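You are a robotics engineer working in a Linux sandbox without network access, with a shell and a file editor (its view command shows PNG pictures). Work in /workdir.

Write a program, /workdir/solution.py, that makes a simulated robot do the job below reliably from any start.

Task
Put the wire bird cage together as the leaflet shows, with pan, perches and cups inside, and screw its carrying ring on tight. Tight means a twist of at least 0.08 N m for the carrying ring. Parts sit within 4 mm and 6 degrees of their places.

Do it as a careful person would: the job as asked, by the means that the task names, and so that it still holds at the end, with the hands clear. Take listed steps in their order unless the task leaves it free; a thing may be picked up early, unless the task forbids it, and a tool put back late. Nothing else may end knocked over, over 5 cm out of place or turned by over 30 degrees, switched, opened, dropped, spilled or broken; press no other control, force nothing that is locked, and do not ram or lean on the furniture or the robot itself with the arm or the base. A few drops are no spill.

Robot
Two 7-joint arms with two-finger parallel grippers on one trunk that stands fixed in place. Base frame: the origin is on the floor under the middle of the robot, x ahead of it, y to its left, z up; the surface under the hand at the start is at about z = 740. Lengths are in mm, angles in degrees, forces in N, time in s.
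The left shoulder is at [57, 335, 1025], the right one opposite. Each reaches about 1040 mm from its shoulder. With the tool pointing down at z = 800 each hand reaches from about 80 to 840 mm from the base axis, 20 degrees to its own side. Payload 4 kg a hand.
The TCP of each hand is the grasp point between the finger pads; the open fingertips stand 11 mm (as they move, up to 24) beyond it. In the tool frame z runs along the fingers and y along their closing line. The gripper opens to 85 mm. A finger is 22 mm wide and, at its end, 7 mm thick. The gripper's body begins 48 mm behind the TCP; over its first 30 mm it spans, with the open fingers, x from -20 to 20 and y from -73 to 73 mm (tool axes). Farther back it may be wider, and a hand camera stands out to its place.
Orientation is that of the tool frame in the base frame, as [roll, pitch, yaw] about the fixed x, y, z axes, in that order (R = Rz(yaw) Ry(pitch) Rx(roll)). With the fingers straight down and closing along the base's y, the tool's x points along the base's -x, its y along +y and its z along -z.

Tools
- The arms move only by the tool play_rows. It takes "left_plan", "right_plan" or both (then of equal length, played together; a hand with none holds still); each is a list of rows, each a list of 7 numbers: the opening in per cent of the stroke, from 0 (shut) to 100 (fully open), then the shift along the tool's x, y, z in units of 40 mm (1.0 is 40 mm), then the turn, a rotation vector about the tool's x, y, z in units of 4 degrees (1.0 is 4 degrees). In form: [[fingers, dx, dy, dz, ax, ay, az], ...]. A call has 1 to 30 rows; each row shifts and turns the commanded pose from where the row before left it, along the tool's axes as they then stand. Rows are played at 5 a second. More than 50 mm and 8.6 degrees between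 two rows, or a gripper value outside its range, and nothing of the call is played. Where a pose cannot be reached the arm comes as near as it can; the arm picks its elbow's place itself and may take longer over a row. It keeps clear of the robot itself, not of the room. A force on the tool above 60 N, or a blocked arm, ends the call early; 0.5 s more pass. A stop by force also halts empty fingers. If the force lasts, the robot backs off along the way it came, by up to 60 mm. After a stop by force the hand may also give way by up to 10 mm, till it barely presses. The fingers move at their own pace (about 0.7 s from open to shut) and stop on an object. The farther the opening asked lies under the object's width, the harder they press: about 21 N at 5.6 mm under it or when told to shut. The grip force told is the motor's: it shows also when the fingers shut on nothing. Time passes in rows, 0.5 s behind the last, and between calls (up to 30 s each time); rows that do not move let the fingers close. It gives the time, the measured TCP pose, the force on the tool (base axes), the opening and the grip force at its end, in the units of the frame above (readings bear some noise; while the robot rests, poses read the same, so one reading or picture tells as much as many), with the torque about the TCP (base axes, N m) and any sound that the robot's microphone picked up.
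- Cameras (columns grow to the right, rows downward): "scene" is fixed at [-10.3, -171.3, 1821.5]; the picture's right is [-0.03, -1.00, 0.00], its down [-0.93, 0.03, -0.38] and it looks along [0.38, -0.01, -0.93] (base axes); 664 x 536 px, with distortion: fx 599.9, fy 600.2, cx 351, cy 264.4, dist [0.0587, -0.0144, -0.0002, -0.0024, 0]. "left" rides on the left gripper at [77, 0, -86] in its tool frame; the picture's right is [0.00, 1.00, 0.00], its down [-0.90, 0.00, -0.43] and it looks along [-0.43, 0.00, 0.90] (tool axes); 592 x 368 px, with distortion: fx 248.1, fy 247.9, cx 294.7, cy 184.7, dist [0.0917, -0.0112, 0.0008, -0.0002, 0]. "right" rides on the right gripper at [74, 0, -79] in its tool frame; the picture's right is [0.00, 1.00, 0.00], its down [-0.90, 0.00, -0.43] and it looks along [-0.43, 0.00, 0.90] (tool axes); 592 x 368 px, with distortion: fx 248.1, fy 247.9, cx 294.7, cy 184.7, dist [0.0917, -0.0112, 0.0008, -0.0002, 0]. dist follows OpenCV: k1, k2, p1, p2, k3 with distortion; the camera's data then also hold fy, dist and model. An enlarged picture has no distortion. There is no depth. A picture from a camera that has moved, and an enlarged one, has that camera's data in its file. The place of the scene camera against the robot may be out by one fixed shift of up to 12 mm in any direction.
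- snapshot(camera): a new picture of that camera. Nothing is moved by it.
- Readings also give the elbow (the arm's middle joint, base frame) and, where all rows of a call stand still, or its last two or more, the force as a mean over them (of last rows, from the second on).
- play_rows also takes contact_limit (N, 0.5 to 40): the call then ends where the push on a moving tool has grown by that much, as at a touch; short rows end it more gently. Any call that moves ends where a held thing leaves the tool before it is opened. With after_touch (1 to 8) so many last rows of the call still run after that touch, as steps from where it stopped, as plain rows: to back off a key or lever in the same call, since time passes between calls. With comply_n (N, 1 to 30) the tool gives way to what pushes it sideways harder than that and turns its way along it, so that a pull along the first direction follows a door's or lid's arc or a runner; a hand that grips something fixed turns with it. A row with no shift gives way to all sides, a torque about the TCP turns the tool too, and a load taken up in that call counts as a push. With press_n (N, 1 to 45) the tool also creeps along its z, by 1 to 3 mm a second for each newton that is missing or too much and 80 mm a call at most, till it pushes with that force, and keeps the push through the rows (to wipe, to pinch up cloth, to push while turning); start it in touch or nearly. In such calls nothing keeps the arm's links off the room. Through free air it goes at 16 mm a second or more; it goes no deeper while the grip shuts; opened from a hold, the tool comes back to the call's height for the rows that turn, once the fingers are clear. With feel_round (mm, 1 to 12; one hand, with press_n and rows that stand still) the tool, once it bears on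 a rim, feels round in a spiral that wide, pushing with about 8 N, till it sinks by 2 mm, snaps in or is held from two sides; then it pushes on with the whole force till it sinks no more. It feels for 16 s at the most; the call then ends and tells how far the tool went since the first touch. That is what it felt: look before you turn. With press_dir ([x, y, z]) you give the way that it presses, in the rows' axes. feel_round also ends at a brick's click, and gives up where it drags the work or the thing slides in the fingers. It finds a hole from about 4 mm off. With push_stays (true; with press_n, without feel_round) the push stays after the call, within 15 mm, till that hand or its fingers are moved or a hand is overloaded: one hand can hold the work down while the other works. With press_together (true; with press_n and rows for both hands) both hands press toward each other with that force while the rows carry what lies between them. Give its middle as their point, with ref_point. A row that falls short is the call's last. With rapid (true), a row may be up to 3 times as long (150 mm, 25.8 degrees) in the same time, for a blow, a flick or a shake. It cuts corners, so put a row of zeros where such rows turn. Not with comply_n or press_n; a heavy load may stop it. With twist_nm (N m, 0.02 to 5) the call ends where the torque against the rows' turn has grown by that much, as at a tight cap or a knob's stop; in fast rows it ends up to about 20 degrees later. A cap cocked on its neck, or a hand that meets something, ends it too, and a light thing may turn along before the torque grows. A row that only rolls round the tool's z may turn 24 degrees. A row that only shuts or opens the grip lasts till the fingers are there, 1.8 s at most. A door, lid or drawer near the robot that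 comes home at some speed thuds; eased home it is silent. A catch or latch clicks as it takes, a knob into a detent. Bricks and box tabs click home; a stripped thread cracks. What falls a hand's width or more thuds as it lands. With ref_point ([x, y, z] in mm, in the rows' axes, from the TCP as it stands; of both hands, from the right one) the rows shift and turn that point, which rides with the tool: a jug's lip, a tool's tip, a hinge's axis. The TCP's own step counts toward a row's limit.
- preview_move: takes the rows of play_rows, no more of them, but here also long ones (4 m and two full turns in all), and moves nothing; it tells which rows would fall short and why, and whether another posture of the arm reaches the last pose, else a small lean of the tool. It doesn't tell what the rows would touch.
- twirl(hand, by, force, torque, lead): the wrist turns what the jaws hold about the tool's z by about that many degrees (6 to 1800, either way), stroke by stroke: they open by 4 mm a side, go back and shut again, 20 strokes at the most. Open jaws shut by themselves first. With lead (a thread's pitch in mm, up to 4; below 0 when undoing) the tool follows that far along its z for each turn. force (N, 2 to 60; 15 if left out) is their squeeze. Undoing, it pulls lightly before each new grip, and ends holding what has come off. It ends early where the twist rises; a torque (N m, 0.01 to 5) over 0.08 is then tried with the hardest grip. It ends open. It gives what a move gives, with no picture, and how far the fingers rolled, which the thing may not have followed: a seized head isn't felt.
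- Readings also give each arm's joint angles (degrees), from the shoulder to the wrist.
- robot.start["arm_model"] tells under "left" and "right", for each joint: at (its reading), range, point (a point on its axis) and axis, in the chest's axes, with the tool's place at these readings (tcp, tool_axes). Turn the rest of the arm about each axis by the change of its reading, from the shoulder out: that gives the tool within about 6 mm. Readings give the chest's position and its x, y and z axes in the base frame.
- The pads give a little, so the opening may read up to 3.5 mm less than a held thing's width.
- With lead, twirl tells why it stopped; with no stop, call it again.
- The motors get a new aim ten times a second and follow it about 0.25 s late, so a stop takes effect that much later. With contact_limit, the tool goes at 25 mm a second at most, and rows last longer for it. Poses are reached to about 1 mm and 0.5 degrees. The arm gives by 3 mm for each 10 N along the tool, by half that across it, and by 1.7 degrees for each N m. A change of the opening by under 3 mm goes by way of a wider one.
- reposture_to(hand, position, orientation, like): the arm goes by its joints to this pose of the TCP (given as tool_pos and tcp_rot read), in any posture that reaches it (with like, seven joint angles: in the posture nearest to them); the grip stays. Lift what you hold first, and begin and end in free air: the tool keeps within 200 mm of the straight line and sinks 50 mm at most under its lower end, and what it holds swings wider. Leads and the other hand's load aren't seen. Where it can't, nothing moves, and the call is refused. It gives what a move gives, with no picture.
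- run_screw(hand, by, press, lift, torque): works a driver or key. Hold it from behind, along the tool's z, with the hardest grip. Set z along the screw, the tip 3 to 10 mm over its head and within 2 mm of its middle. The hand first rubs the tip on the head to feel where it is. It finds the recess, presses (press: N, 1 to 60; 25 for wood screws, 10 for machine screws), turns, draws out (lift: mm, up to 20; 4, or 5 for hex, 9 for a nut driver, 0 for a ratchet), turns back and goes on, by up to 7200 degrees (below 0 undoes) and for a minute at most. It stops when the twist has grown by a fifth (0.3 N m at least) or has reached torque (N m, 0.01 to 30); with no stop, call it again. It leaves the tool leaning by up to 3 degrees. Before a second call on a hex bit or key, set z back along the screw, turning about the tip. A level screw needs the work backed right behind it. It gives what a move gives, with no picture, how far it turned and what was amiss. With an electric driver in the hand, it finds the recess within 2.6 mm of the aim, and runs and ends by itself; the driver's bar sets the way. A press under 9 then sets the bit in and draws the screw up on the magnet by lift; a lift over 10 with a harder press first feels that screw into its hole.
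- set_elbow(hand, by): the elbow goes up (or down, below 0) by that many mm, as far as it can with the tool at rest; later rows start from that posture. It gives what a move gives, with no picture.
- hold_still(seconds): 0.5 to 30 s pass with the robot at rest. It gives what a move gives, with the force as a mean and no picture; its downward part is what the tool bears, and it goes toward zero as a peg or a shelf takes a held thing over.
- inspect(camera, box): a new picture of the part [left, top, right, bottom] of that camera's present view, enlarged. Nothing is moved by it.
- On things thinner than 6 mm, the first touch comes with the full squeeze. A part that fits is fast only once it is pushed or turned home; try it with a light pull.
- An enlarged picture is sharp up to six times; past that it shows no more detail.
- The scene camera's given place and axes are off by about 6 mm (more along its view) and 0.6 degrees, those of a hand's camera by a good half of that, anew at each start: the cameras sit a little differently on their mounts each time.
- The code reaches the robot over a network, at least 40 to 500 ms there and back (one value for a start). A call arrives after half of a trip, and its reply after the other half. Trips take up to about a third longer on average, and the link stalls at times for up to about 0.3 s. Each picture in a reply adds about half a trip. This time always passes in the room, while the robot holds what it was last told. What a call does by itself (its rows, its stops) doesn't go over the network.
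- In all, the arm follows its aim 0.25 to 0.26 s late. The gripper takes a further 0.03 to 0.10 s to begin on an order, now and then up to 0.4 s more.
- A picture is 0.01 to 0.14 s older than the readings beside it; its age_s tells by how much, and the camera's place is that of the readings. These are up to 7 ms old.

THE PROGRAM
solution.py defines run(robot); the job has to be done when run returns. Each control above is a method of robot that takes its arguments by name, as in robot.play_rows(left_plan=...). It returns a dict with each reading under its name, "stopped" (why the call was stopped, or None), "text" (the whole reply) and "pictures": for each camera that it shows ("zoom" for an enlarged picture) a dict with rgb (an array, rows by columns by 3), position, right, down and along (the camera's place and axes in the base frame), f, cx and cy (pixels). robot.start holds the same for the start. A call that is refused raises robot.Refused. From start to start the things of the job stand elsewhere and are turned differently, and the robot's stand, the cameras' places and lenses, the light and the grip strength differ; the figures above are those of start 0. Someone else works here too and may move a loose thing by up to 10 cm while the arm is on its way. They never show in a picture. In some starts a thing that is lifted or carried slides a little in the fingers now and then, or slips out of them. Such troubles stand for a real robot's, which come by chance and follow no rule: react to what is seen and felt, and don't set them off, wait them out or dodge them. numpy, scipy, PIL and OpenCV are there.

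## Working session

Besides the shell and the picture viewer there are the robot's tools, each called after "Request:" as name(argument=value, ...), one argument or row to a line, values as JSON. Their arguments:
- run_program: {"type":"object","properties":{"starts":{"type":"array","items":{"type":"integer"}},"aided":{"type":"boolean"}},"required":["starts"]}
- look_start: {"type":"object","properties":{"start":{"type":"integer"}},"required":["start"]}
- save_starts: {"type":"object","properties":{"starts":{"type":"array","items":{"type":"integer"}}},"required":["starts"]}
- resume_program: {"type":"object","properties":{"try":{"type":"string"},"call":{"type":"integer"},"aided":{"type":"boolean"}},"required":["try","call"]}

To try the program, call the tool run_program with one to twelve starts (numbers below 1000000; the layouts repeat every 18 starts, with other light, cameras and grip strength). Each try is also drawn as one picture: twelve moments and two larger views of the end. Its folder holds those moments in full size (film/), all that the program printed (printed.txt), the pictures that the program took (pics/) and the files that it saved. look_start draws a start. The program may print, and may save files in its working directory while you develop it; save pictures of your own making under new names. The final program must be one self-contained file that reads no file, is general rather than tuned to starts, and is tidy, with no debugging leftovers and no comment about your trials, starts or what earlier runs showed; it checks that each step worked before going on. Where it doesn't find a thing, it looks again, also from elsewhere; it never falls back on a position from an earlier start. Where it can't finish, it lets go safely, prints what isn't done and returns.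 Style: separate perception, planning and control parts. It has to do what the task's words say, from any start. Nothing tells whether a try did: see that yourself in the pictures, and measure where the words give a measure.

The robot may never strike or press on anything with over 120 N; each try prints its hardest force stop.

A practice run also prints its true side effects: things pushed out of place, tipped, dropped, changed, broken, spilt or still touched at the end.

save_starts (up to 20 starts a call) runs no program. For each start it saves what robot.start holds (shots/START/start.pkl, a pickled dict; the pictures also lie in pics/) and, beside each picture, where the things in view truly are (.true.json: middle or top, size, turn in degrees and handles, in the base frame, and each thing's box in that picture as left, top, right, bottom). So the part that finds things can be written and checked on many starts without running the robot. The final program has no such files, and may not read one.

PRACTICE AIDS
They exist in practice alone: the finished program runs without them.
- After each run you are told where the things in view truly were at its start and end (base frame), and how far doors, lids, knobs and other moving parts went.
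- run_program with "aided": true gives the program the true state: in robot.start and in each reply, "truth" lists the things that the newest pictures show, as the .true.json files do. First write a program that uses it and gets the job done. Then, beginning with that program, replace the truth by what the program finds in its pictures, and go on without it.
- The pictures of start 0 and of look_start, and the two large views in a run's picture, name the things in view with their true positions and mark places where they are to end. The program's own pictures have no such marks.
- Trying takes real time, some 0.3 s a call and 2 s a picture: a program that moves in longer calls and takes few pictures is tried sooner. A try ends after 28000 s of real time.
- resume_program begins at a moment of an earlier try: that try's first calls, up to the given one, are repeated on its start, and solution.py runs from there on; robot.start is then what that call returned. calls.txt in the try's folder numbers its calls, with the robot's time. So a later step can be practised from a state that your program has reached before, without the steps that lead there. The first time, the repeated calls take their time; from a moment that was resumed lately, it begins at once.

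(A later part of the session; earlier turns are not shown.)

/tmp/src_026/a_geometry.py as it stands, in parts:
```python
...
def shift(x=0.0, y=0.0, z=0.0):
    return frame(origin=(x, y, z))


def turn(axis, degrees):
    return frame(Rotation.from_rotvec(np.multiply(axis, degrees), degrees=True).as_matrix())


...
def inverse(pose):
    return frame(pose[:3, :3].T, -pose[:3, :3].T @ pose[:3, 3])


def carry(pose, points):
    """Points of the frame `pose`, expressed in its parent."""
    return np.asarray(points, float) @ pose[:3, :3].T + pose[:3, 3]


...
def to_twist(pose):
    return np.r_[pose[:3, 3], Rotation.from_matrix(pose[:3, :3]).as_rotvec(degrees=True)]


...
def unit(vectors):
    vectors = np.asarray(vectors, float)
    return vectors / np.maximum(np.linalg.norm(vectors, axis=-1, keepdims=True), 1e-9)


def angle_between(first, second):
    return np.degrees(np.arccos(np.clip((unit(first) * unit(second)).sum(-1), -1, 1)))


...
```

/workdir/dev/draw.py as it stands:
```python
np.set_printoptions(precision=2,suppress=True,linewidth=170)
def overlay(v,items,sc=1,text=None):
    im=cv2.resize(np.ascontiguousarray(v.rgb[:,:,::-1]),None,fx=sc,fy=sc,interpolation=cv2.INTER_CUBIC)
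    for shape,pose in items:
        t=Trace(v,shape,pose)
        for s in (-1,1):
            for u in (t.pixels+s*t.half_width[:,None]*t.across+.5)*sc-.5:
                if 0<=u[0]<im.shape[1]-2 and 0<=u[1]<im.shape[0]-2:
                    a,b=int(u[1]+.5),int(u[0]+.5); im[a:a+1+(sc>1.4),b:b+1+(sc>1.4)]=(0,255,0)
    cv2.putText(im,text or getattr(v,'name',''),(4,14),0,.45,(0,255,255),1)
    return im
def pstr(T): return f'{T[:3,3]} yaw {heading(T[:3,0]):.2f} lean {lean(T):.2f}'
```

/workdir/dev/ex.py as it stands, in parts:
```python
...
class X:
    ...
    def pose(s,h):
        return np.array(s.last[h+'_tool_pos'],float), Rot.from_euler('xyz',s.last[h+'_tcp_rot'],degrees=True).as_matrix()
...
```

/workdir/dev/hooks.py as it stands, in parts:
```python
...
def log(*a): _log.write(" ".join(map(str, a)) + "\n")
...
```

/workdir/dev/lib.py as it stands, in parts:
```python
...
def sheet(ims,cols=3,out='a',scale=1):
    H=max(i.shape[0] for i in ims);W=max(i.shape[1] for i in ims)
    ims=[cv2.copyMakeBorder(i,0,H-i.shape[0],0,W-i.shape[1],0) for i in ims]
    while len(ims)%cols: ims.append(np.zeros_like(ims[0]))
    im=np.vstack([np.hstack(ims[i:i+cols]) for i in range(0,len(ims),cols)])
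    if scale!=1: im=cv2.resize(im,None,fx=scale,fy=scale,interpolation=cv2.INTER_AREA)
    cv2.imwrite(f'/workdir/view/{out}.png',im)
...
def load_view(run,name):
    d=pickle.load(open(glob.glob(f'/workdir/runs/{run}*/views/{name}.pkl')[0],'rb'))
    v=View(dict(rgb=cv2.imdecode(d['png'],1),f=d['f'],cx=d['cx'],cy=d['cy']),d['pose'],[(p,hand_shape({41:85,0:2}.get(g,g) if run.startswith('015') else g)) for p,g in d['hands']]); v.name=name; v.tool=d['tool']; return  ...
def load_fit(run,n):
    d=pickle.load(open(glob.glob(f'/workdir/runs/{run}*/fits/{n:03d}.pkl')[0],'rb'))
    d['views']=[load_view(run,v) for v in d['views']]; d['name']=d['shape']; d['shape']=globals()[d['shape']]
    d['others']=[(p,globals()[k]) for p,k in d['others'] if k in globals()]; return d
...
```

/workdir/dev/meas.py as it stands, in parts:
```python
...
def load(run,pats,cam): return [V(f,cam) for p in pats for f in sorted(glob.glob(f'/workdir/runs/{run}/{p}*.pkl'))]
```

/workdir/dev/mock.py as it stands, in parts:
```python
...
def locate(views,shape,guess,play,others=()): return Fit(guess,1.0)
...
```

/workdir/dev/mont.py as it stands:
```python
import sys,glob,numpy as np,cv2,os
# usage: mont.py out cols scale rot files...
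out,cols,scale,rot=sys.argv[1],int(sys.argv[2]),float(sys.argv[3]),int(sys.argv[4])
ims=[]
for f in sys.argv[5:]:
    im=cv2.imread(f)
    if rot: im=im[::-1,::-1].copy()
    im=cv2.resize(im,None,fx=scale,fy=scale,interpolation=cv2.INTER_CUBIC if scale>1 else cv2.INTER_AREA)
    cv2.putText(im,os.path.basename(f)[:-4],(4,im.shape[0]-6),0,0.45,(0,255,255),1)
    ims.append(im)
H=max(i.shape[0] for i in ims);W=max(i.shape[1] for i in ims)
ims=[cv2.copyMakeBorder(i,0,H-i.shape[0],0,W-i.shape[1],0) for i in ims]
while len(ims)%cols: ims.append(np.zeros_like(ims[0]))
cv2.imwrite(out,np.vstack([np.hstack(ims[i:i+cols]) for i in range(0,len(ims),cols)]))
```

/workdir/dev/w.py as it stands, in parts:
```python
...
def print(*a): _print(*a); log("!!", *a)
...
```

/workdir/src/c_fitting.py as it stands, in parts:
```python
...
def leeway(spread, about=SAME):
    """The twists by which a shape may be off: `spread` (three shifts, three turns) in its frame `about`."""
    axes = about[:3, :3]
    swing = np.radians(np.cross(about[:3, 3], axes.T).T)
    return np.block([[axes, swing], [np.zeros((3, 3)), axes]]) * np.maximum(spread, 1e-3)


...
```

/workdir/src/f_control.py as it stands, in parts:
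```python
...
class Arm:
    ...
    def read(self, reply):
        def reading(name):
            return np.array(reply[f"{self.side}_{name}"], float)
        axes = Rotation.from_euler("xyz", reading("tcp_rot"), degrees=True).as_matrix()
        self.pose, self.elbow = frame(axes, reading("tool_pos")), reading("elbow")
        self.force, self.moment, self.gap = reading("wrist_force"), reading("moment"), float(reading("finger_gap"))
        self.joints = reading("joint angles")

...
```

```bash
cd /workdir; cat src/d_spotting.py; cat dev/t3.py; cat dev/all3.sh
```

```text
# ----------------------------------------------------------------------------
# Perception: spotting a shape anywhere on the table
# ----------------------------------------------------------------------------

BEARINGS, STRETCHES = 8, 8
SIGHTLINES = unit([way for way in itertools.product(range(-2, 3), repeat=3) if max(map(abs, way)) == 2])
SMALL = 50.0    # things within this radius show as round spots
FLAT = 15.0     # things may lie on what is lower than this


@lru_cache(maxsize=None)
def sketch(shape, sightline, count=72):
    """Columns of `count` points of a shape's outline and then of their directions, as seen along a sightline."""
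    eye = shape.middle + 450 * SIGHTLINES[sightline]
    points, tangents, _ = shape.outline(eye, (shape.high - shape.low).max() / 100, roughly=True)
    keep = np.flatnonzero(abs(tangents @ SIGHTLINES[sightline]) < 0.95)
    keep = keep[np.linspace(0, len(keep) - 1, count).astype(int)]
    return np.vstack([points[keep], tangents[keep]]).T.astype(np.float32)


class EdgeMap:
    """The edges of a view by direction, without those of the hands and of the `known` (pose, shape) pairs."""

    def __init__(self, view, known, table):
        self.view, self.scale, self.levels = view, view.focal / (1.1 * (view.eye[2] - table)), {}
        across, down = (cv2.Sobel(view.smooth, -1, *order, scale=1 / 8) for order in ((1, 0), (0, 1)))
        doubled = ((across + 1j * down) ** 2).sum(-1)
        slope = np.sqrt(abs(doubled))
        strength = slope ** 2 / (slope ** 2 + (3 + 0.05 * cv2.blur(view.smooth.mean(-1), (25, 25))) ** 2)
        self.open = np.zeros(strength.shape, np.uint8)
        self.open[2:-2, 2:-2] = 1
        solids = [(pose, solid) for pose, shape in view.screens for solid in shape.boxes]
        solids += [(pose, solid) for pose, shape in known for solid in shape.bulk
                   if solid[1, 2] > FLAT or lean(pose) > 20]
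        for pose, (low, high) in solids:
            pixels, depth = view.project(carry(pose, list(itertools.product(*zip(low - 2, high + 2)))))
            if depth.min() > 5:
                cv2.fillConvexPoly(self.open, cv2.convexHull(pixels.astype(np.int32)), 0)
        self.planes = [self.open * strength * np.maximum(-np.cos(np.angle(doubled) - 2 * np.pi * k / BEARINGS), 0) ** 2
                       for k in range(BEARINGS)]

    def level(self, tolerance):
        """How much more than by chance there is an edge within `tolerance` mm of each pixel."""
        if tolerance not in self.levels:
            size, wide = 2 * round(tolerance * self.scale) + 1, (round((8 * tolerance + 20) * self.scale),) * 2
            share = cv2.blur(self.open.astype(np.float32), wide) + 1e-3
            near = (self.open * cv2.blur(cv2.dilate(plane.astype(np.float32), np.ones((size, size))), (3, 3))
                    for plane in self.planes)
            self.levels[tolerance] = np.array([self.open * (plane - cv2.blur(plane, wide) / share) for plane in near])
        return self.levels[tolerance]

    def roundness(self, points):
        """For each point, how well edges of all directions gather about it, and whether it is in view."""
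        pixels, _ = self.view.project(points)
        column, row = np.clip(pixels + 0.5, 0, self.view.size - 1).astype(int).T
        return np.array([np.sort(self.level(16)[:, row, column], axis=0)[:3].mean(0), self.open[row, column]])

    def tally(self, shape, poses, tolerance):
        """For each pose and stretch of the shape's outline, its support and the share of it that is in view."""
        view, result = self.view, np.zeros((2, len(poses), STRETCHES), np.float32)
        middles = poses[:, :3, :3] @ shape.middle + poses[:, :3, 3]
        pixels, depth = view.project(middles)
        border = 0.7 * shape.radius * self.scale
        inside = np.flatnonzero(np.all((pixels > -border) & (pixels < view.size + border), axis=1) & (depth > 100))
        outward = np.einsum("ni,nij->nj", view.eye - middles[inside], poses[inside, :3, :3])
        sightlines = (outward @ SIGHTLINES.T).argmax(1)
        for sightline in np.unique(sightlines):
            rows = inside[sightlines == sightline]
            relative = (inverse(view.pose) @ poses[rows]).astype(np.float32)
            points, tangents = np.split(relative[:, :3, :3] @ sketch(shape, sightline), 2, axis=2)
            points = points + relative[:, :3, 3:]
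            flat = points[:, :2] / np.maximum(points[:, 2:], 1)
            run = tangents[:, :2] - flat * tangents[:, 2:]
            bearing = np.rint(np.arctan2(run[:, 1], run[:, 0]) * (BEARINGS / np.pi)).astype(int) % BEARINGS
            column, row = (np.clip(flat[:, k] * view.focal + float(view.centre[k] + 0.5), 0, view.size[k] - 1)
                           .astype(int) for k in (0, 1))
            for total, values in zip(result, (self.level(tolerance)[bearing, row, column], self.open[row, column])):
                total[rows] = values.reshape(len(rows), STRETCHES, -1).mean(2)
        return result


def wall_rests(shape):
    """Flat on its back, or propped up by its fittings."""
    propped = np.degrees(np.arctan2(shape.high[1] - WIRE, shape.fittings.middle[2]))
    return [(LYING, 360), (turn(X, propped - 90), 360)]


# The ways in which a shape may be tipped on the table, each with the yaw after which it looks the same again.
RESTS = {BASE: [(SAME, 180)], ROOF: [(SAME, 180)], PAN: [(SAME, 180)], RACK: [(SAME, 360)],
         LEAFLET: [(turn(Z, -135), 90)], PERCH: [(LYING, 180)],
         CUP: [(SAME, 1), (turn(X, 65), 360), (LYING, 360)],
         RING: [(SAME, 180), (turn(X, 106), 360), (turn(Y, 79), 360)],
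         **{wall: wall_rests(wall) for wall in (LONG_WALL, RINGED_WALL, DOOR_WALL)}}


def lowest(shape, pose):
    """The height of a shape's lowest point."""
    return min([*(carry(pose, shape.lines[:, :3])[:, 2] - shape.lines[:, 6]), *carry(pose, shape.boxes)[..., 2].flat])


def resting(pose, aside, height, tilt, yaw):
    """The leeway of a thing that rests at about that pose."""
    return leeway((aside, aside, height, tilt, tilt, yaw), frame(pose[:3, :3].T))


def roughly(shape, pose):
    """The leeway of a thing whose place is known to a few mm."""
    tilt = 3 if lean(pose) > 20 else 2 if shape is ROOF or shape.fittings else 0.3
    return resting(pose, 3, 3, tilt, max(np.degrees(3 / shape.radius), 2))


def distinct(shape, poses, scores, spacing, count):
    """Indices of the best poses that put the shape's corners `spacing` apart."""
    order = np.argsort(-scores)[:200 * count]
    corners = poses[order, :3, :3] @ shape.corners.T + poses[order, :3, 3:]
    chosen, left = [], np.ones(len(order), bool)
    while left.any() and len(chosen) < count:
        best = left.argmax()
        chosen.append(order[best])
        left &= np.linalg.norm(corners - corners[best], axis=1).mean(1) > spacing
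    return chosen


def spot(views, shape, area, heights, known, count=1):
    """The likeliest poses of a shape that rests within an area (two corners) and between two heights."""
    maps = [EdgeMap(view, known, heights[0]) for view in views]
    step, random = np.clip(shape.radius / 9, 7, 22), np.random.default_rng(0)
    ways = np.array([turn(Z, yaw) @ shift(*-carry(tipped, shape.middle)[:2], -lowest(shape, tipped)) @ tipped
                     for tipped, period in RESTS[shape]
                     for yaw in np.arange(0, period, np.degrees(1.3 * step / shape.radius))], np.float32)

    def poses_of(tries):
        """From rows of x, y, z, more yaw and the number of a way of lying."""
        poses = ways[tries[:, 4].astype(int)]
        flat = (poses[:, 0] + 1j * poses[:, 1]) * np.exp(1j * tries[:, 3:4])
        poses[:, 0], poses[:, 1] = flat.real, flat.imag
        poses[:, :3, 3] += tries[:, :3]
        return poses

    def roundness(places):
        support, seen = sum(edges.roundness(places + 18 * Z) for edges in maps)
        return support / (seen + 0.5)

    def scores(tries, tolerance):
        poses = poses_of(tries)
        support, seen = sum(edges.tally(shape, poses, tolerance) for edges in maps)
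        stretches = support / (seen + 1.0)
        merit = stretches.mean(1) - 0.6 * stretches.std(1)
        return merit + 0.3 * roundness(tries[:, :3]) if shape.radius < SMALL else merit

    grid = np.meshgrid(*(np.arange(*ends, step) for ends in np.transpose(area)), np.mean(heights))
    places = np.stack(grid, -1).reshape(-1, 3)
    if shape.radius < SMALL:
        places = places[np.argsort(-roundness(places))[:600]]
    tries = np.array([(*place, 0, way) for place in places for way in range(len(ways))], np.float32)
    tries = tries[distinct(shape, poses_of(tries), scores(tries, 0.7 * step), 2 * step, 120)]
    for tolerance in step * np.repeat([0.45, 0.25, 0.12], 2):
        near = np.repeat(tries[:, None], 50, 1)
        near[:, 1:] += random.normal(size=near[:, 1:].shape) * tolerance * [1, 1, 1, 1 / shape.radius, 0]
        near[..., 2] = np.clip(near[..., 2], *heights)
        merit = scores(near.reshape(-1, 5), tolerance).reshape(len(tries), -1)
        tries = near[np.arange(len(near)), merit.argmax(1)]
        tries = tries[distinct(shape, poses_of(tries), merit.max(1), step, max(count, int(0.7 * len(tries))))]
    poses = poses_of(tries[:count]).astype(float)
    return [frame(Rotation.from_matrix(pose[:3, :3]).as_matrix(), pose[:3, 3]) for pose in poses]


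def recognise(views, shape, guesses, others):
    """The best fit of a shape near any of the guesses. A wall is also tried a bar further on and the other way round."""
    def near(guess):
        fit = locate(views, shape, guess, roughly(shape, guess), others)
        seen, whole = (1 + sum(map(len, traces)) for traces in (fit.traces, trace_all(views, shape, fit.pose)))
        fit.quality *= min(seen / whole / 0.85, 1)
        return fit

    fit = max(map(near, guesses), key=lambda fit: fit.quality)
    if shape.fittings:
        for way in (-BAR_PITCH, BAR_PITCH):
            while (further := near(fit.pose @ shift(way))).quality > fit.quality + 0.02:
                fit = further
        front, back = (locate(views, shape.fittings, fit.pose @ turn(Z, yaw), leeway([0.4] * 3 + [0.1] * 3), others)
                       for yaw in (0, 180))
        if back.quality > front.quality + 0.15:
            fit.pose = fit.pose @ turn(Z, 180)
        if max(front.quality, back.quality) < 0.4:
            fit.quality = 0
    return fit
import mock; from mock import *
import lib, traceback
lib.locate=locate; lib.say=lib.log=log
Arm.calibrate=lambda self: True
def _grasp(self, part, width, _g=Arm.grasp):
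    self.robot.width=width; _g(self, part, width)
Arm.grasp=_grasp
def _feel(self, way, force, _f=Arm.feel):
    if force==2.5: _f(self, way*28/40, force); return True
    return _f(self, way, force)
Arm.feel=_feel
def _half(self, _h=Handler.half_turn):
    self.n=getattr(self,'n',0)+1; _h(self); return self.n>2
Handler.half_turn=_half
def _take(self,tasks,_t=Job.take):
    t0=time.time(); _t(self,tasks); p=self.handler.plan
    out.append(f"{p.part.name.split()[0][:4]}:{p.arm.side[0]}{p.recipe.grips.index(p.grip) if p.grip in p.recipe.grips else 'H%d'%p.recipe.holds.index(p.grip)}/{p.cost:.1f}")
Job.take=_take
def _ho(self,_h=Job.hand_over):
    _h(self); p=self.handler.plan; out.append(f"->{p.arm.side[0]}{p.recipe.grips.index(p.grip) if p.grip in p.recipe.grips else -p.recipe.holds.index(p.grip)}/{p.cost:.1f}")
Job.hand_over=_ho
def _find(self,thing): thing.pose=thing.last; out.append('[find]')
Scout.find=_find
lib.print=lambda *a: out.append('['+' '.join(map(str,a))+']')
for n in map(int,sys.argv[1:]) if len(sys.argv)>1 else range(18):
    t0=time.time(); r=Mock(n); out=[]
    def _survey(self):
        seed(self.cell,truth(n)); self.surveyed=True
        for t in self.cell.things:
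            if t.pose is None: t.pose={LEAFLET:level(800,-150,740,-90),RING:level(420,-720,740,30)}[t.shape]
    Scout.survey=_survey
    try: run(r)
    except Exception: traceback.print_exc()
    print(n,' '.join(out),f't={r.t:.0f} calls={r.calls} cpu={time.time()-t0:.0f}',flush=True)
cd /workdir/dev; S=${1:-t3.py}
export OMP_NUM_THREADS=1 OPENBLAS_NUM_THREADS=1
(timeout 570 python3 $S 0 1 2 3 4 5 6 7 8 > /tmp/a.txt 2>&1 &  timeout 570 python3 $S 9 10 11 12 13 14 15 16 17 > /tmp/b.txt 2>&1; wait); cat /tmp/a.txt /tmp/b.txt
```

```bash
cd /workdir; python3 dev/mont.py view/a.png 2 1.1 0 runs/028_start78/fits/{124,125,126,128}_RING.jpg; sed -n '/plan carrying ring/,$p' runs/028_start79/log.txt | head -0; grep -n -E '^(!!|## plan|## DONE)' runs/028_start79/log.txt | cut -c1-170
```

```text
128:## plan pan right grip 1 cost 1.34 from [ 348.94 -429.92  748.14] yaw 89.68 lean 0.34 to [ 0.  0. 14.] yaw 0.00 lean 0.00
171:## DONE call 83 t 160.6 real 406
173:## plan long wall left grip 0 cost 0.42 from [496.35 157.16 748.24] yaw -94.66 lean 4.30 to [ 0. 70. 14.] yaw 180.00 lean 0.00
216:## DONE call 112 t 201.2 real 487
218:## plan long wall left grip 7 cost 1.96 from [566.99 152.45 749.63] yaw -95.12 lean 4.29 to [  0. -70.  14.] yaw 0.00 lean 0.00
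238:!! Setback: there is no free way for the left hand.
243:!! Setback: there is no free way for the left hand.
248:!! Setback: there is no free way for the left hand.
262:## plan long wall left grip 6 cost 2.04 from [566.54 151.42 752.  ] yaw -95.38 lean 4.30 to [  0. -70.  14.] yaw 0.00 lean 0.00
281:!! Setback: the base is not where it was.
311:!! Setback: there is no free way for the left hand.
314:!! Setback: there is no free way for the left hand.
327:## plan long wall right grip 2 cost 3.02 from [567.41 151.23 760.97] yaw -95.40 lean 4.24 to [  0. -70.  14.] yaw 0.00 lean 0.00
376:## DONE call 214 t 390.7 real 855
378:## plan door wall left grip 5 cost 0.79 from [327.82 173.5  751.05] yaw -94.96 lean 4.34 to [-100.    0.   14.] yaw -90.00 lean 0.00
423:## DONE call 245 t 438.6 real 948
425:## plan ringed wall right grip 1 cost 0.90 from [402.07 167.12 751.28] yaw -94.96 lean 5.84 to [100.  -0.  14.] yaw 90.00 lean 0.00
469:## DONE call 275 t 500.3 real 1054
471:## plan perch right grip 0 cost 1.60 from [353.53  64.17 766.24] yaw -95.12 lean 89.77 to [ 40.   0. 105.] yaw 180.00 lean 90.00
505:## DONE call 297 t 540.8 real 1124
507:## plan perch left grip 0 cost 2.46 from [349.85  21.32 766.13] yaw -95.17 lean 89.79 to [-40.   0. 105.] yaw 0.00 lean 90.00
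543:## DONE call 321 t 576.4 real 1174
545:## plan cup right grip 0 cost 0.06 from [ 379.63 -574.01  750.96] yaw 6.70 lean 0.12 to [ 77.3 -30.   99. ] yaw 180.00 lean 0.00
578:## DONE call 342 t 607.8 real 1233
580:## plan cup right grip 0 cost 0.09 from [ 441.65 -687.46  741.95] yaw 8.76 lean 0.07 to [77.3 30.  99. ] yaw 180.00 lean 0.00
611:## DONE call 361 t 635.6 real 1292
613:## plan roof right grip 0 cost 0.36 from [ 523.43 -440.55  751.1 ] yaw 89.59 lean 0.25 to [  0.   0. 148.] yaw 180.00 lean 0.00
656:## DONE call 390 t 676.5 real 1361
658:## plan carrying ring right grip H9 cost 2.54 from [ 437.97 -623.2   752.72] yaw -107.47 lean 80.66 to [540.17  26.34 751.08] yaw 150.00 lean 0.00
681:## plan carrying ring right grip 0 cost 0.37 from [540.33  26.93 749.42] yaw 149.82 lean 0.13 to [  0.   0. 224.] yaw 135.00 lean 0.00
768:## DONE call 473 t 879.0 real 2029
```

View /workdir/view/a.png

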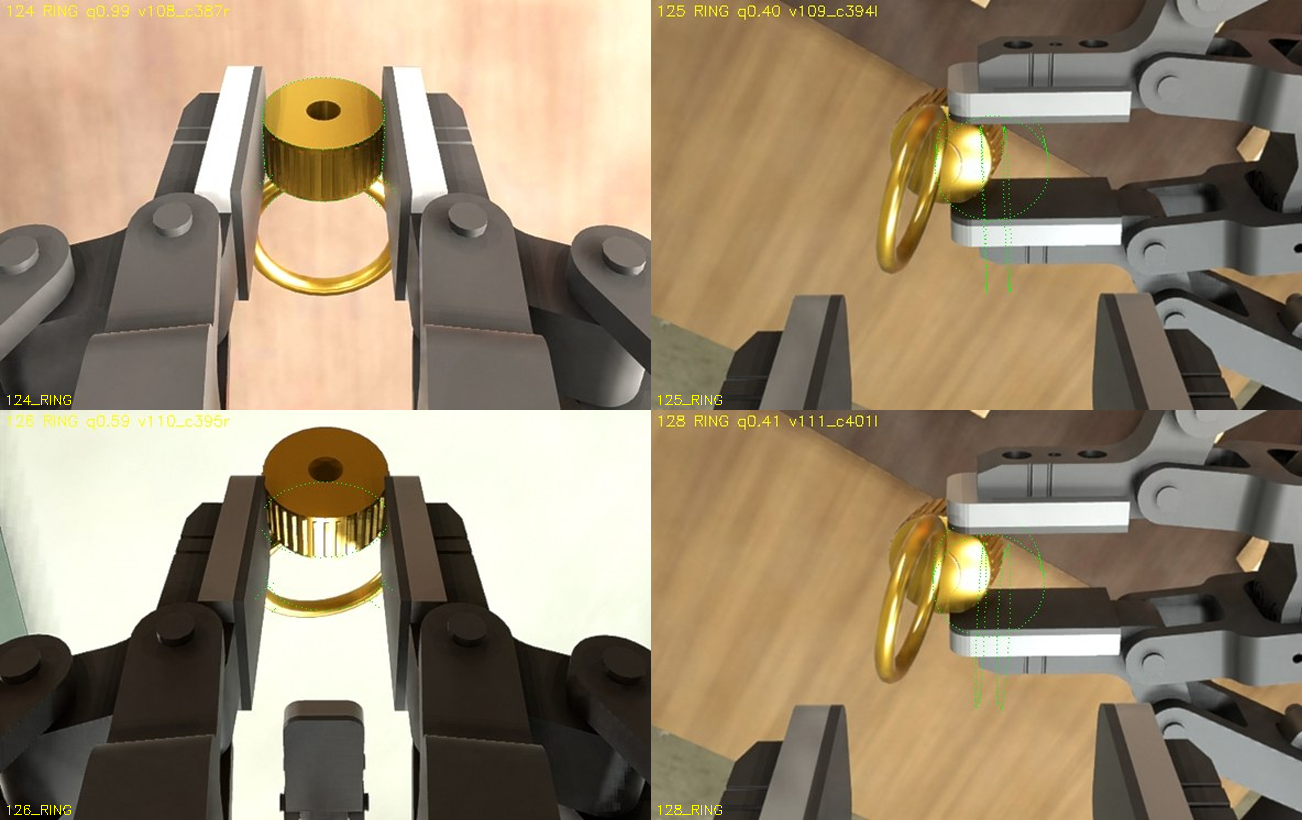

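```bash
cd /workdir; cat > dev/lg2.sh <<'PYEOF'
#!/bin/bash
# dev/lg2.sh RUN from to : raw line numbers, condensed
f=$(ls /workdir/runs/$1*/log.txt)
sed -n "${2:-1},${3:-\$}p" $f | grep -v -E " inspect | every row is in reach" | sed -E 's/ +(left|right) joints allow a turn[^|]*//; s/play_rows //; s/_plan//; s/, .comply_n.: 30.0/,S/; s/contact_limit/cl/; s/\[.v[0-9]+_(c[0-9]+[lr]).*/\1/; s/ M\[[^]]*\]//; s/, .press_dir.: \[[^]]*\]//; s/stopped in row ([0-9]+) \([a-z]+ hand\):/r\1/; s/the force on the tool changed by as much.*/touch/' | { [ -n "$J" ] && cat || sed -E 's/ J\[[^]]*\]//'; } | tr -d "'" | cut -c1-${W:-190}
PYEOF
chmod +x dev/lg2.sh; J=1 dev/lg2.sh 028_start79 218 345; grep "## thing base" runs/028_start79/log.txt
```

```text
## plan long wall left grip 7 cost 1.96 from [566.99 152.45 749.63] yaw -95.12 lean 4.29 to [  0. -70.  14.] yaw 0.00 lean 0.00
>> pick cpu 85
114 206.6 {left: 18}  l [529.5, 206.1, 934.4] [174.0, -45.0, -90.8] F[-0.1, 0.3, -0.3] gap 28.2 J[-44, 60, -69, 88, 10, 62, 80]
115 208.8 set_elbow {hand: left, by: 97.51577473976363}  l [529.4, 205.8, 934.6] [174.0, -44.9, -90.7] F[0.2, 0.7, 0.0] gap 28.2 J[-29, 44, -31, 88, -25, 66, 110]  
  fit 60 LONG_WALL q=0.80 n=600 [566.73 154.05 751.69] yaw -94.99 lean 4.28 moved [-1.56 -0.56  2.03  0.01  0.16  0.14] c116l
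117 210.9 {left: 5,S}  l [580.9, 178.8, 910.2] [173.8, -44.9, -90.7] F[0.1, 0.5, 0.3] gap 28.2 J[-22, 51, -30, 78, -24, 66, 106]
118 211.8 {left: 1,S}  l [580.8, 178.9, 912.4] [173.9, -44.9, -90.7] F[-0.2, -0.4, 0.5] gap 28.2 J[-23, 50, -30, 79, -24, 66, 106]
119 212.7 {left: 1,S}  l [580.8, 179.1, 911.3] [173.9, -44.9, -90.7] F[0.6, -0.2, 0.3] gap 28.2 J[-23, 51, -30, 79, -24, 66, 106]
120 214.4 {left: 5,S, cl: 4}  l [577.3, 159.2, 891.1] [173.9, -44.9, -90.7] F[-0.1, 0.3, 0.3] gap 28.2 J[-21, 52, -30, 81, -24, 62, 106]
121 215.6 {left: 1}  l [577.8, 159.6, 891.2] [173.9, -44.9, -90.7] F[0.3, 0.0, 0.9] gap 2.4 J[-21, 52, -30, 81, -24, 62, 106]
122 217.3 {left: 5,S}  l [578.3, 159.9, 937.1] [174.0, -44.9, -90.7] F[0.3, 0.5, -0.2] gap 2.4 J[-21, 48, -31, 78, -24, 66, 103]
>> set_in cpu 85
124 221.3 {right: 16}  r [480.4, -502.3, 1139.0] [179.9, 0.1, -0.1] F[-1.3, -0.7, 0.5] gap 85.1 J[-10, 20, 20, 66, -7, 95, 28]
125  preview_move {left: 25}   left hand would fall short: row 24, 25 (row 24: the arm would meet the other arm; short by 24.0 mm and 0.0 degrees; no clear posture reaches the last pose from
127 227.7 {left: 16}  l [479.9, 500.5, 1139.9] [-179.8, -0.2, 0.2] F[0.2, -0.7, 0.0] gap 2.4 J[-20, 19, 3, 66, -1, 95, 23]
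128  preview_move {left: 20}   left hand would fall short: row 19, 20 (row 19: the arm would meet the other arm; short by 14.0 mm and 1.0 degrees; no clear posture reaches the last pose from
!! Setback: there is no free way for the left hand.
>> recover cpu 88
>> set_in cpu 88
129  preview_move {left: 20}   left hand would fall short: row 19, 20 (row 19: the arm would meet the other arm; short by 14.0 mm and 1.0 degrees; no clear posture reaches the last pose from
130  preview_move {left: 20}   left hand would fall short: row 19, 20 (row 19: the arm would meet the other arm; short by 14.0 mm and 1.0 degrees; no clear posture reaches the last pose from
!! Setback: there is no free way for the left hand.
>> recover cpu 89
>> set_in cpu 89
131  preview_move {left: 20}   left hand would fall short: row 19, 20 (row 19: the arm would meet the other arm; short by 14.0 mm and 1.0 degrees; no clear posture reaches the last pose from
132  preview_move {left: 20}   left hand would fall short: row 19, 20 (row 19: the arm would meet the other arm; short by 14.0 mm and 1.0 degrees; no clear posture reaches the last pose from
!! Setback: there is no free way for the left hand.
>> recover cpu 89
>> put_down  cpu 89
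134 233.5 {left: 16}  l [577.6, 157.2, 933.1] [173.7, -45.0, -90.7] F[-0.4, -0.2, -0.3] gap 2.4 J[-21, 49, -32, 78, -24, 66, 103]
  fit 61 LONG_WALL q=0.80 n=600 [565.29 150.76 793.89] yaw -95.50 lean 4.72 moved [ 0.75 -0.83  0.19 -0.29 -0.27 -0.39] c135l
136 235.0 {left: 2,S}  l [578.8, 158.7, 917.3] [174.3, -45.0, -91.0] F[0.0, 0.5, -0.9] gap 2.4 J[-22, 50, -32, 80, -24, 64, 104]
137 236.0 {left: 7,S, cl: 2.5}  l [578.7, 159.0, 912.3] [174.3, -45.0, -91.0] F[0.2, -0.5, -0.4] gap 2.4 J[-22, 50, -32, 80, -24, 63, 104] STOP r3 touch
138 241.5 {left: 3, press_n: 4, feel_round: 4}  l [577.8, 157.9, 891.4] [174.3, -45.0, -90.9] F[-0.4, -0.6, 0.1] gap 2.4 J[-22, 52, -32, 81, -23, 61, 106] STOP r3 it sank and bears again, or
139 242.9 {left: 4, press_n: 2.5}  l [577.8, 157.9, 891.3] [174.3, -45.0, -91.0] F[-0.2, -0.7, 3.0] gap 2.4 J[-22, 52, -32, 81, -23, 61, 106]
140 244.0 {left: 1}  l [577.9, 157.9, 890.1] [174.3, -45.0, -90.9] F[0.4, 0.3, 0.2] gap 28.0 J[-22, 52, -32, 81, -23, 61, 106]
141 245.6 {left: 5,S}  l [584.5, 200.4, 932.2] [174.3, -45.0, -91.0] F[-0.4, 0.0, 0.5] gap 28.0 J[-25, 50, -31, 76, -22, 70, 105]
>> choose  cpu 90
## plan long wall left grip 6 cost 2.04 from [566.54 151.42 752.  ] yaw -95.38 lean 4.30 to [  0. -70.  14.] yaw 0.00 lean 0.00
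>> pick cpu 90
143 248.6 {left: 8}  l [529.3, 191.8, 948.3] [175.0, -30.2, -92.8] F[-1.3, -0.4, 0.2] gap 28.0 J[-19, 37, -28, 86, -15, 65, 96]
  fit 62 LONG_WALL q=0.79 n=600 [566.63 151.59 752.16] yaw -95.02 lean 4.21 moved [-0.18  0.06  0.17  0.07  0.33  0.39] c144l
145 250.9 {left: 6,S}  l [580.1, 169.1, 917.2] [175.2, -30.2, -92.6] F[-0.4, 0.5, -0.2] gap 28.0 J[-14, 45, -26, 77, -13, 65, 94]
146 252.6 {left: 5,S, cl: 4}  l [577.6, 154.8, 893.6] [175.2, -30.2, -92.6] F[0.2, 0.2, 0.0] gap 28.0 J[-12, 46, -26, 79, -13, 61, 94]
147 253.8 {left: 1}  l [577.6, 155.0, 893.8] [175.3, -30.2, -92.6] F[-0.6, 0.0, 0.4] gap 2.9 J[-12, 46, -26, 79, -13, 61, 94]
148 255.5 {left: 5,S}  l [578.5, 155.6, 938.4] [175.3, -30.2, -92.6] F[0.3, 0.2, -1.4] gap 2.9 J[-12, 43, -27, 76, -14, 67, 91]
>> set_in cpu 91
150 259.9 {left: 17}  l [395.8, -237.5, 1062.3] [179.7, -30.2, 17.4] F[0.6, -0.3, -0.6] gap 2.9 J[85, 55, 52, 32, -12, 95, -72]
152 265.3 {right: 16}  r [385.0, -420.3, 1064.3] [-179.8, 29.8, -96.2] F[0.0, -0.1, 0.6] gap 85.1 J[-12, 14, 34, 97, -30, 92, -46]
  fit 63 LONG_WALL q=0.98 n=600 [ 409.71 -234.58  917.56] yaw 17.08 lean 3.89 moved [ 9.79 -0.33 -2.29  0.22 -3.94 -0.08] c153r
  fit 64 BASE q=0.34 n=600 [ 379.17 -171.16  741.05] yaw 16.60 lean 0.11 moved [-0.97 -0.16 -0.15 -0.02 -0.08 -0.51] c153r
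  fit 65 BASE q=0.43 n=600 [ 372.72 -168.49  741.29] yaw 13.20 lean 0.23 moved [-6.35  4.29  0.1  -0.03  0.24 -3.92] c153r
!! Setback: the base is not where it was.
>> recover cpu 93
>> find base cpu 93
155 274.7 {right: 15}  r [511.8, -171.2, 1002.3] [179.8, 6.8, -0.1] F[-0.2, 0.3, -0.3] gap 85.1 J[-7, 38, -47, 74, 23, 86, -38]
157  preview_move {right: 12}   right hand would fall short: row 10, 11 (row 10: the arm would meet the other arm; short by 8.0 mm and 4.0 degrees; no clear posture reaches the last pose fro
158  preview_move {right: 18}   right hand would fall short: row 16, 17 (row 16: the arm would meet the other arm; short by 12.0 mm and 7.0 degrees; another posture of the arm reaches the la
160 280.1 {right: 12}  r [445.9, -365.5, 1121.7] [-179.8, 6.6, -72.0] F[0.9, 0.0, 0.5] gap 85.1 J[-34, 15, -33, 78, 2, 91, -70]
  fit 66 BASE q=0.17 n=1200 [ 382.96 -173.5   739.81] yaw 19.04 lean 0.13 moved [ 1.96 -3.5  -1.38 -0.1   0.04  1.93] c156r
>> search base    cpu 98
>> examine base  cpu 99
163 284.8 {right: 6}  r [440.8, -329.0, 1083.3] [179.9, 6.8, -48.0] F[0.8, 0.3, -0.6] gap 85.1 J[-32, 17, -39, 84, 5, 87, -54]
166 290.8 {right: 18}  r [472.1, -173.2, 1082.5] [179.6, 6.9, 24.1] F[-0.1, 0.1, 0.4] gap 85.1 J[-10, 33, -58, 70, 26, 98, -19]
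  fit 67 BASE q=0.76 n=1200 [ 350.11 -228.14  741.67] yaw -174.16 lean 0.23 moved [-0.53 -0.31  2.41  0.22  0.06 -0.46] c164r
  fit 68 BASE q=0.76 n=1200 [ 350.1  -228.11  741.71] yaw -174.16 lean 0.20 moved [-0.75  0.71  1.33  0.2   0.05 -0.31] c164r
  fit 69 BASE q=0.78 n=1200 [ 350.17 -228.12  741.76] yaw 5.84 lean 0.23 moved [ 0.74 -1.76 -2.49 -0.21 -0.1   0.4 ] c164r
  fit 70 BASE q=0.37 n=1200 [ 348.49 -204.46  755.21] yaw 14.85 lean 0.18 moved [-0.23 -0.88  0.63  0.17 -0.06 -0.12] c164r
  fit 71 BASE q=0.43 n=1200 [ 346.51 -239.9   748.05] yaw 178.77 lean 0.16 moved [-1.34 -7.57 -0.69  0.16 -0.02  3.43] c164r
>> set_in cpu 105
169 297.4 {right: 10}  r [484.2, -503.1, 1138.1] [180.0, -0.1, -0.2] F[0.5, 0.2, 0.0] gap 85.1 J[-52, 28, -55, 64, 23, 99, 4]
171 303.9 {left: 20}  l [482.2, 501.7, 1137.8] [179.8, -0.1, 0.2] F[0.0, 0.1, -0.6] gap 2.9 J[12, 26, 60, 67, -23, 99, 42]
!! Setback: there is no free way for the left hand.
>> recover cpu 110
>> set_in cpu 110
!! Setback: there is no free way for the left hand.
>> recover cpu 117
>> put_down  cpu 117
173 317.9 {left: 15}  l [576.7, 155.1, 940.7] [175.1, -26.8, -93.0] F[0.2, 0.3, -0.4] gap 2.9 J[17, 41, 25, 76, -43, 79, 111]
  fit 72 LONG_WALL q=0.90 n=546 [564.27 150.16 796.39] yaw -95.02 lean 4.71 moved [ 0.49  0.04  0.1  -0.34 -0.19  0.27] c174l
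175 319.4 {left: 2,S}  l [578.0, 155.1, 924.2] [175.6, -26.3, -93.7] F[-0.1, -0.3, -1.5] gap 2.9 J[17, 42, 24, 78, -43, 77, 112]
176 321.0 {left: 7,S, cl: 2.5}  l [577.7, 154.6, 905.9] [175.6, -26.2, -93.6] F[0.1, 0.5, -0.9] gap 2.9 J[17, 43, 23, 79, -43, 74, 113] STOP r5 touch
177 322.4 {left: 4, press_n: 2.5}  l [578.7, 155.4, 905.4] [175.6, -26.5, -93.6] F[0.4, 0.9, 3.3] gap 2.9 J[17, 43, 23, 79, -43, 74, 114]
178 323.6 {left: 1}  l [577.7, 155.3, 904.4] [175.6, -26.5, -93.6] F[-0.3, 0.2, 0.0] gap 28.2 J[17, 43, 23, 79, -43, 74, 114]
179 325.3 {left: 5,S}  l [584.3, 181.3, 958.0] [175.6, -26.5, -93.6] F[0.7, -0.6, 0.1] gap 28.2 J[14, 40, 24, 74, -41, 82, 111]
>> choose  cpu 118
## plan long wall right grip 2 cost 3.02 from [567.41 151.23 760.97] yaw -95.40 lean 4.24 to [  0. -70.  14.] yaw 0.00 lean 0.00
>> pick cpu 118
181 329.4 {left: 15}  l [477.0, 500.3, 1141.1] [-179.6, 0.0, 0.2] F[-0.5, 0.5, -0.3] gap 28.2 J[12, 24, 59, 68, -21, 98, 41]
183 333.8 {right: 17}  r [522.9, 119.9, 957.0] [-175.0, -29.3, 82.2] F[-0.2, 0.0, 0.2] gap 28.4 J[3, 56, -67, 73, 34, 56, 24]
184 336.0 set_elbow {hand: right, by: 67.0986975127937}  r [522.8, 120.3, 957.3] [-175.0, -29.4, 82.2] F[0.0, 0.3, 0.5] gap 28.4 J[14, 44, -35, 73, -1, 50, 47]  
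  fit 73 LONG_WALL q=0.80 n=600 [566.72 157.63 752.15] yaw -94.89 lean 5.71 moved [-6.37 -0.64 -8.85 -1.49  0.34  0.55] c185r
186 338.3 {right: 6,S}  r [581.8, 137.4, 916.8] [-173.3, -29.9, 81.7] F[0.6, 0.6, 0.7] gap 28.4 J[16, 55, -34, 59, 0, 56, 50]
187 340.0 {right: 5,S, cl: 4}  r [580.5, 152.0, 893.3] [-173.3, -29.9, 81.7] F[1.0, 0.0, -1.0] gap 28.4 J[18, 57, -33, 59, 1, 53, 50]
188 341.2 {right: 1}  r [580.3, 152.3, 893.1] [-173.4, -29.8, 81.8] F[-1.2, 0.5, 0.5] gap 2.7 J[18, 57, -33, 59, 1, 53, 50]
189 342.9 {right: 5,S}  r [580.0, 152.0, 938.6] [-173.3, -29.8, 81.8] F[-0.3, -0.3, 0.4] gap 2.7 J[18, 54, -33, 55, 0, 59, 48]
>> set_in cpu 118
191 353.5 {right: 30}  r [436.5, -140.1, 1092.8] [164.3, 15.9, -73.6] F[-0.5, 0.7, -0.3] gap 2.7 J[15, 26, -1, 68, -15, 102, -88]
192 357.1 {right: 15}  r [358.9, -296.7, 1062.5] [-179.3, -29.8, -174.4] F[-0.2, 0.4, -1.1] gap 2.7 J[23, 22, 24, 85, -4, 104, -172]
194 362.0 {left: 17}  l [411.3, -125.0, 1071.4] [179.8, 29.1, 71.8] F[0.6, -0.5, -0.4] gap 85.2 J[71, 36, 62, 74, -60, 90, -84]
## thing base [ 380.21 -169.5   740.58] yaw 17.05 lean 0.20
```

```bash
cd /workdir; python3 - <<'PYEOF'
exec(open('/workdir/dev/lib.py').read())
c=[]
for f in glob.glob('/workdir/runs/028_*/fits/*.pkl'):
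    d=pickle.load(open(f,'rb'))
    if d['shape'] not in('LONG_WALL',) or d['q']<0.75: continue
    run=f.split('/')[3]
    for vn in d['views']:
        vd=pickle.load(open(f'/workdir/runs/{run}/views/{vn}.pkl','rb'))
        for x in (-40,40):
            p=carry(d['pose'],[x,7.8,94]); loc=carry(inverse(vd['pose']),p)
            px=loc[:2]/loc[2]*vd['f']+(vd['cx'],vd['cy'])
            if 50<px[0]<540 and 50<px[1]<320:
                e=unit(carry(inverse(d['pose']),vd['pose'][:3,3])-[x,7.8,94])
                c.append((vd['f']/loc[2],run,vn,px,e,d['pose'],x))
c.sort(key=lambda a:-a[0]); ims=[];used=[]
for s,run,vn,px,e,P,x in c:
    if any(angle_between(e,u)<14 for u in used): continue
    used.append(e); v=load_view(run,vn); r=int(22*s)
    M=np.array([[150/r,0,150-px[0]*150/r],[0,150/r,150-px[1]*150/r]])
    im=cv2.warpAffine(v.rgb[:,:,::-1].copy(),M,(300,300),flags=cv2.INTER_CUBIC)
    cv2.putText(im,f"{s:.1f} {np.round(e,1)}",(3,14),0,.45,(0,255,255),1); ims.append(im)
    if len(ims)==10: break
sheet(ims,5)
PYEOF
```

```text
(no output)
```

View /workdir/view/a.png

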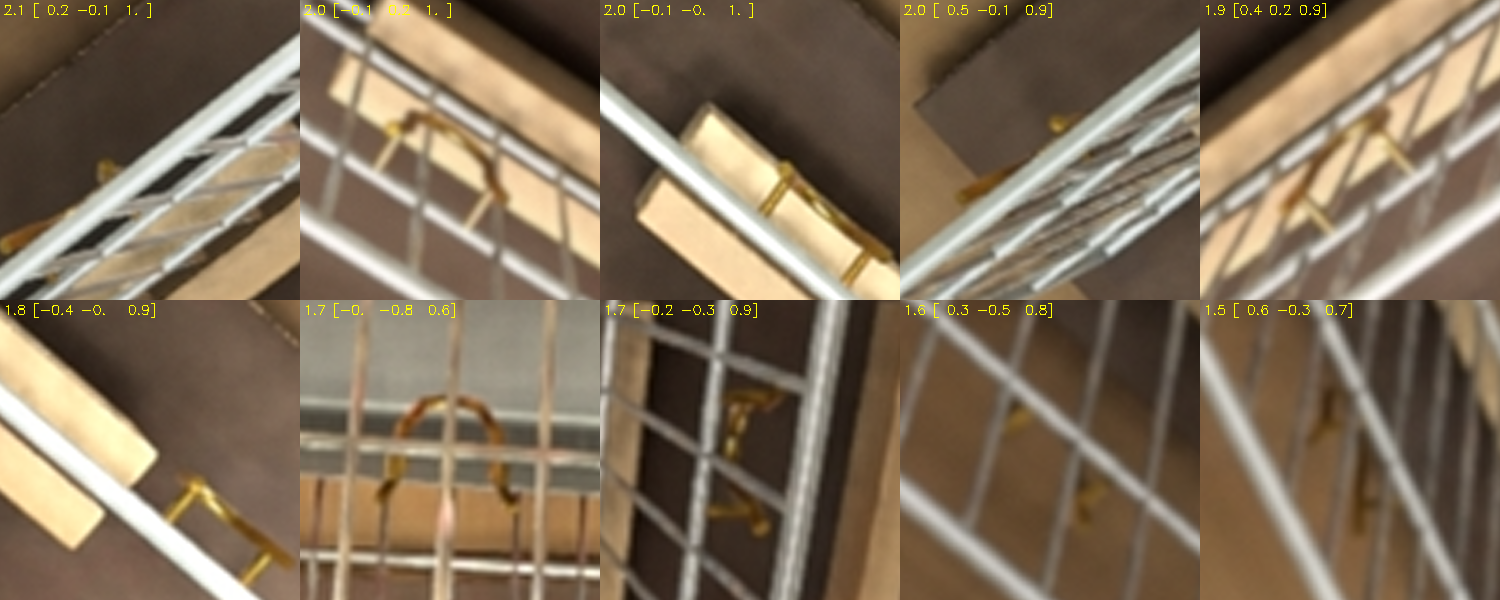

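```bash
cd /workdir; python3 - <<'PYEOF'
exec(open('/workdir/dev/lib.py').read())
np.set_printoptions(precision=1,suppress=True)
for run,n in [('028_start78',126),('028_start78',129),('028_start78',132),('028_start78',124),('028_start79',63)]:
    d=load_fit(run,n); tool=d['views'][0].tool
    if run.endswith('79'): tool=[p for p,s in d['views'][0].screens][1]
    grip=inverse(tool)@d['guess']
    def show(name,f,t): print(n,name,f"q {f.quality:.2f}",to_twist(inverse(tool)@f.pose@inverse(grip)),f"{time.time()-t:.1f}s")
    t=time.time(); show('orig',locate(d['views'],d['shape'],d['guess'],d['play'],d['others']),t)
    for sp in [(5,.7,5,1,6,1),(7,.7,7,1,8,1)]:
        t=time.time(); show(sp,locate(d['views'],d['shape'],d['guess'],leeway(sp,inverse(grip)),d['others']),t)
    t=time.time(); fs=[locate(d['views'],d['shape'],tool@shift(x,0,z)@grip,leeway((3,.7,3,1,6,1),inverse(grip)),d['others']) for x,z in ((0,0),(0,8),(8,0),(-8,0))]
    show('multi',max(fs,key=lambda f:f.quality),t)
# typical qualities of in-hand fits
import collections
Q=collections.defaultdict(list)
for f in glob.glob('/workdir/runs/028_*/fits/*.pkl'):
    d=pickle.load(open(f,'rb'))
    if d['guess'][2,3]>785 and d['shape'] in('PAN','LONG_WALL','RINGED_WALL','DOOR_WALL','PERCH','CUP','ROOF','RING'): Q[d['shape']].append(d['q'])
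for k,v in Q.items(): print(k,len(v),(100*np.percentile(v,[0,10,25,50,75])).round())
PYEOF
```

```text
126 orig q 0.59 [ 2.7 -0.1 -3.  -0.1  0.7 -1.2] 0.1s
126 (5, 0.7, 5, 1, 6, 1) q 0.64 [ 3.1  0.  -3.5  0.1  0.7 -1.1] 0.1s
126 (7, 0.7, 7, 1, 8, 1) q 0.69 [ -4.3  -0.4  10.2   0.1 -17.4  -1. ] 0.1s
126 multi q 0.86 [ 4.3  0.5  3.7  1.  16.3  0.3] 0.2s
129 orig q 0.59 [ 1.9  0.1 -2.1 -0.2  1.1 -1.1] 0.1s
129 (5, 0.7, 5, 1, 6, 1) q 0.61 [ 3.2 -0.  -3.5  0.   0.6 -1.1] 0.1s
129 (7, 0.7, 7, 1, 8, 1) q 0.71 [ -4.5  -0.3  10.4   0.  -17.2  -0.8] 0.1s
129 multi q 0.86 [ 4.4  0.6  3.6  1.2 16.1 -0. ] 0.2s
132 orig q 0.65 [-2.5 -0.3  3.5  0.6  2.   0.3] 0.1s
132 (5, 0.7, 5, 1, 6, 1) q 0.60 [-1.4 -0.   1.8 -0.   5.5  0.1] 0.1s
132 (7, 0.7, 7, 1, 8, 1) q 0.59 [ 2.3  0.7 -2.9 -0.1 10.3 -0.4] 0.1s
132 multi q 0.90 [ 2.6  0.   7.3  0.6 17.3  3.1] 0.2s
124 orig q 0.99 [-0.7 -0.4  0.5  0.5  0.   0.2] 0.1s
124 (5, 0.7, 5, 1, 6, 1) q 0.99 [-0.7 -0.4  0.5  0.5  0.   0.2] 0.1s
124 (7, 0.7, 7, 1, 8, 1) q 0.99 [-0.7 -0.4  0.5  0.5  0.   0.2] 0.1s
124 multi q 0.99 [-0.7 -0.4  0.5  0.4 -0.   0.2] 0.3s
63 orig q 0.98 [-1.4  0.9  2.5  0.2  3.9  0.2] 0.2s
63 (5, 0.7, 5, 1, 6, 1) q 0.98 [-1.4  0.6  2.6  0.1  3.9  0.2] 0.2s
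63 (7, 0.7, 7, 1, 8, 1) q 0.99 [-1.4  0.7  2.6  0.1  3.9  0.2] 0.2s
63 multi q 0.99 [-1.4  0.6  2.6  0.1  3.9  0.2] 0.7s
PAN 9 [81. 83. 89. 94. 96.]
LONG_WALL 35 [77. 85. 92. 98. 98.]
DOOR_WALL 16 [78. 88. 92. 95. 96.]
RING 29 [ 0. 40. 59. 81. 93.]
ROOF 28 [77. 78. 82. 84. 88.]
CUP 31 [75. 77. 81. 89. 91.]
PERCH 28 [66. 80. 85. 92. 96.]
RINGED_WALL 14 [83. 87. 89. 96. 98.]
```

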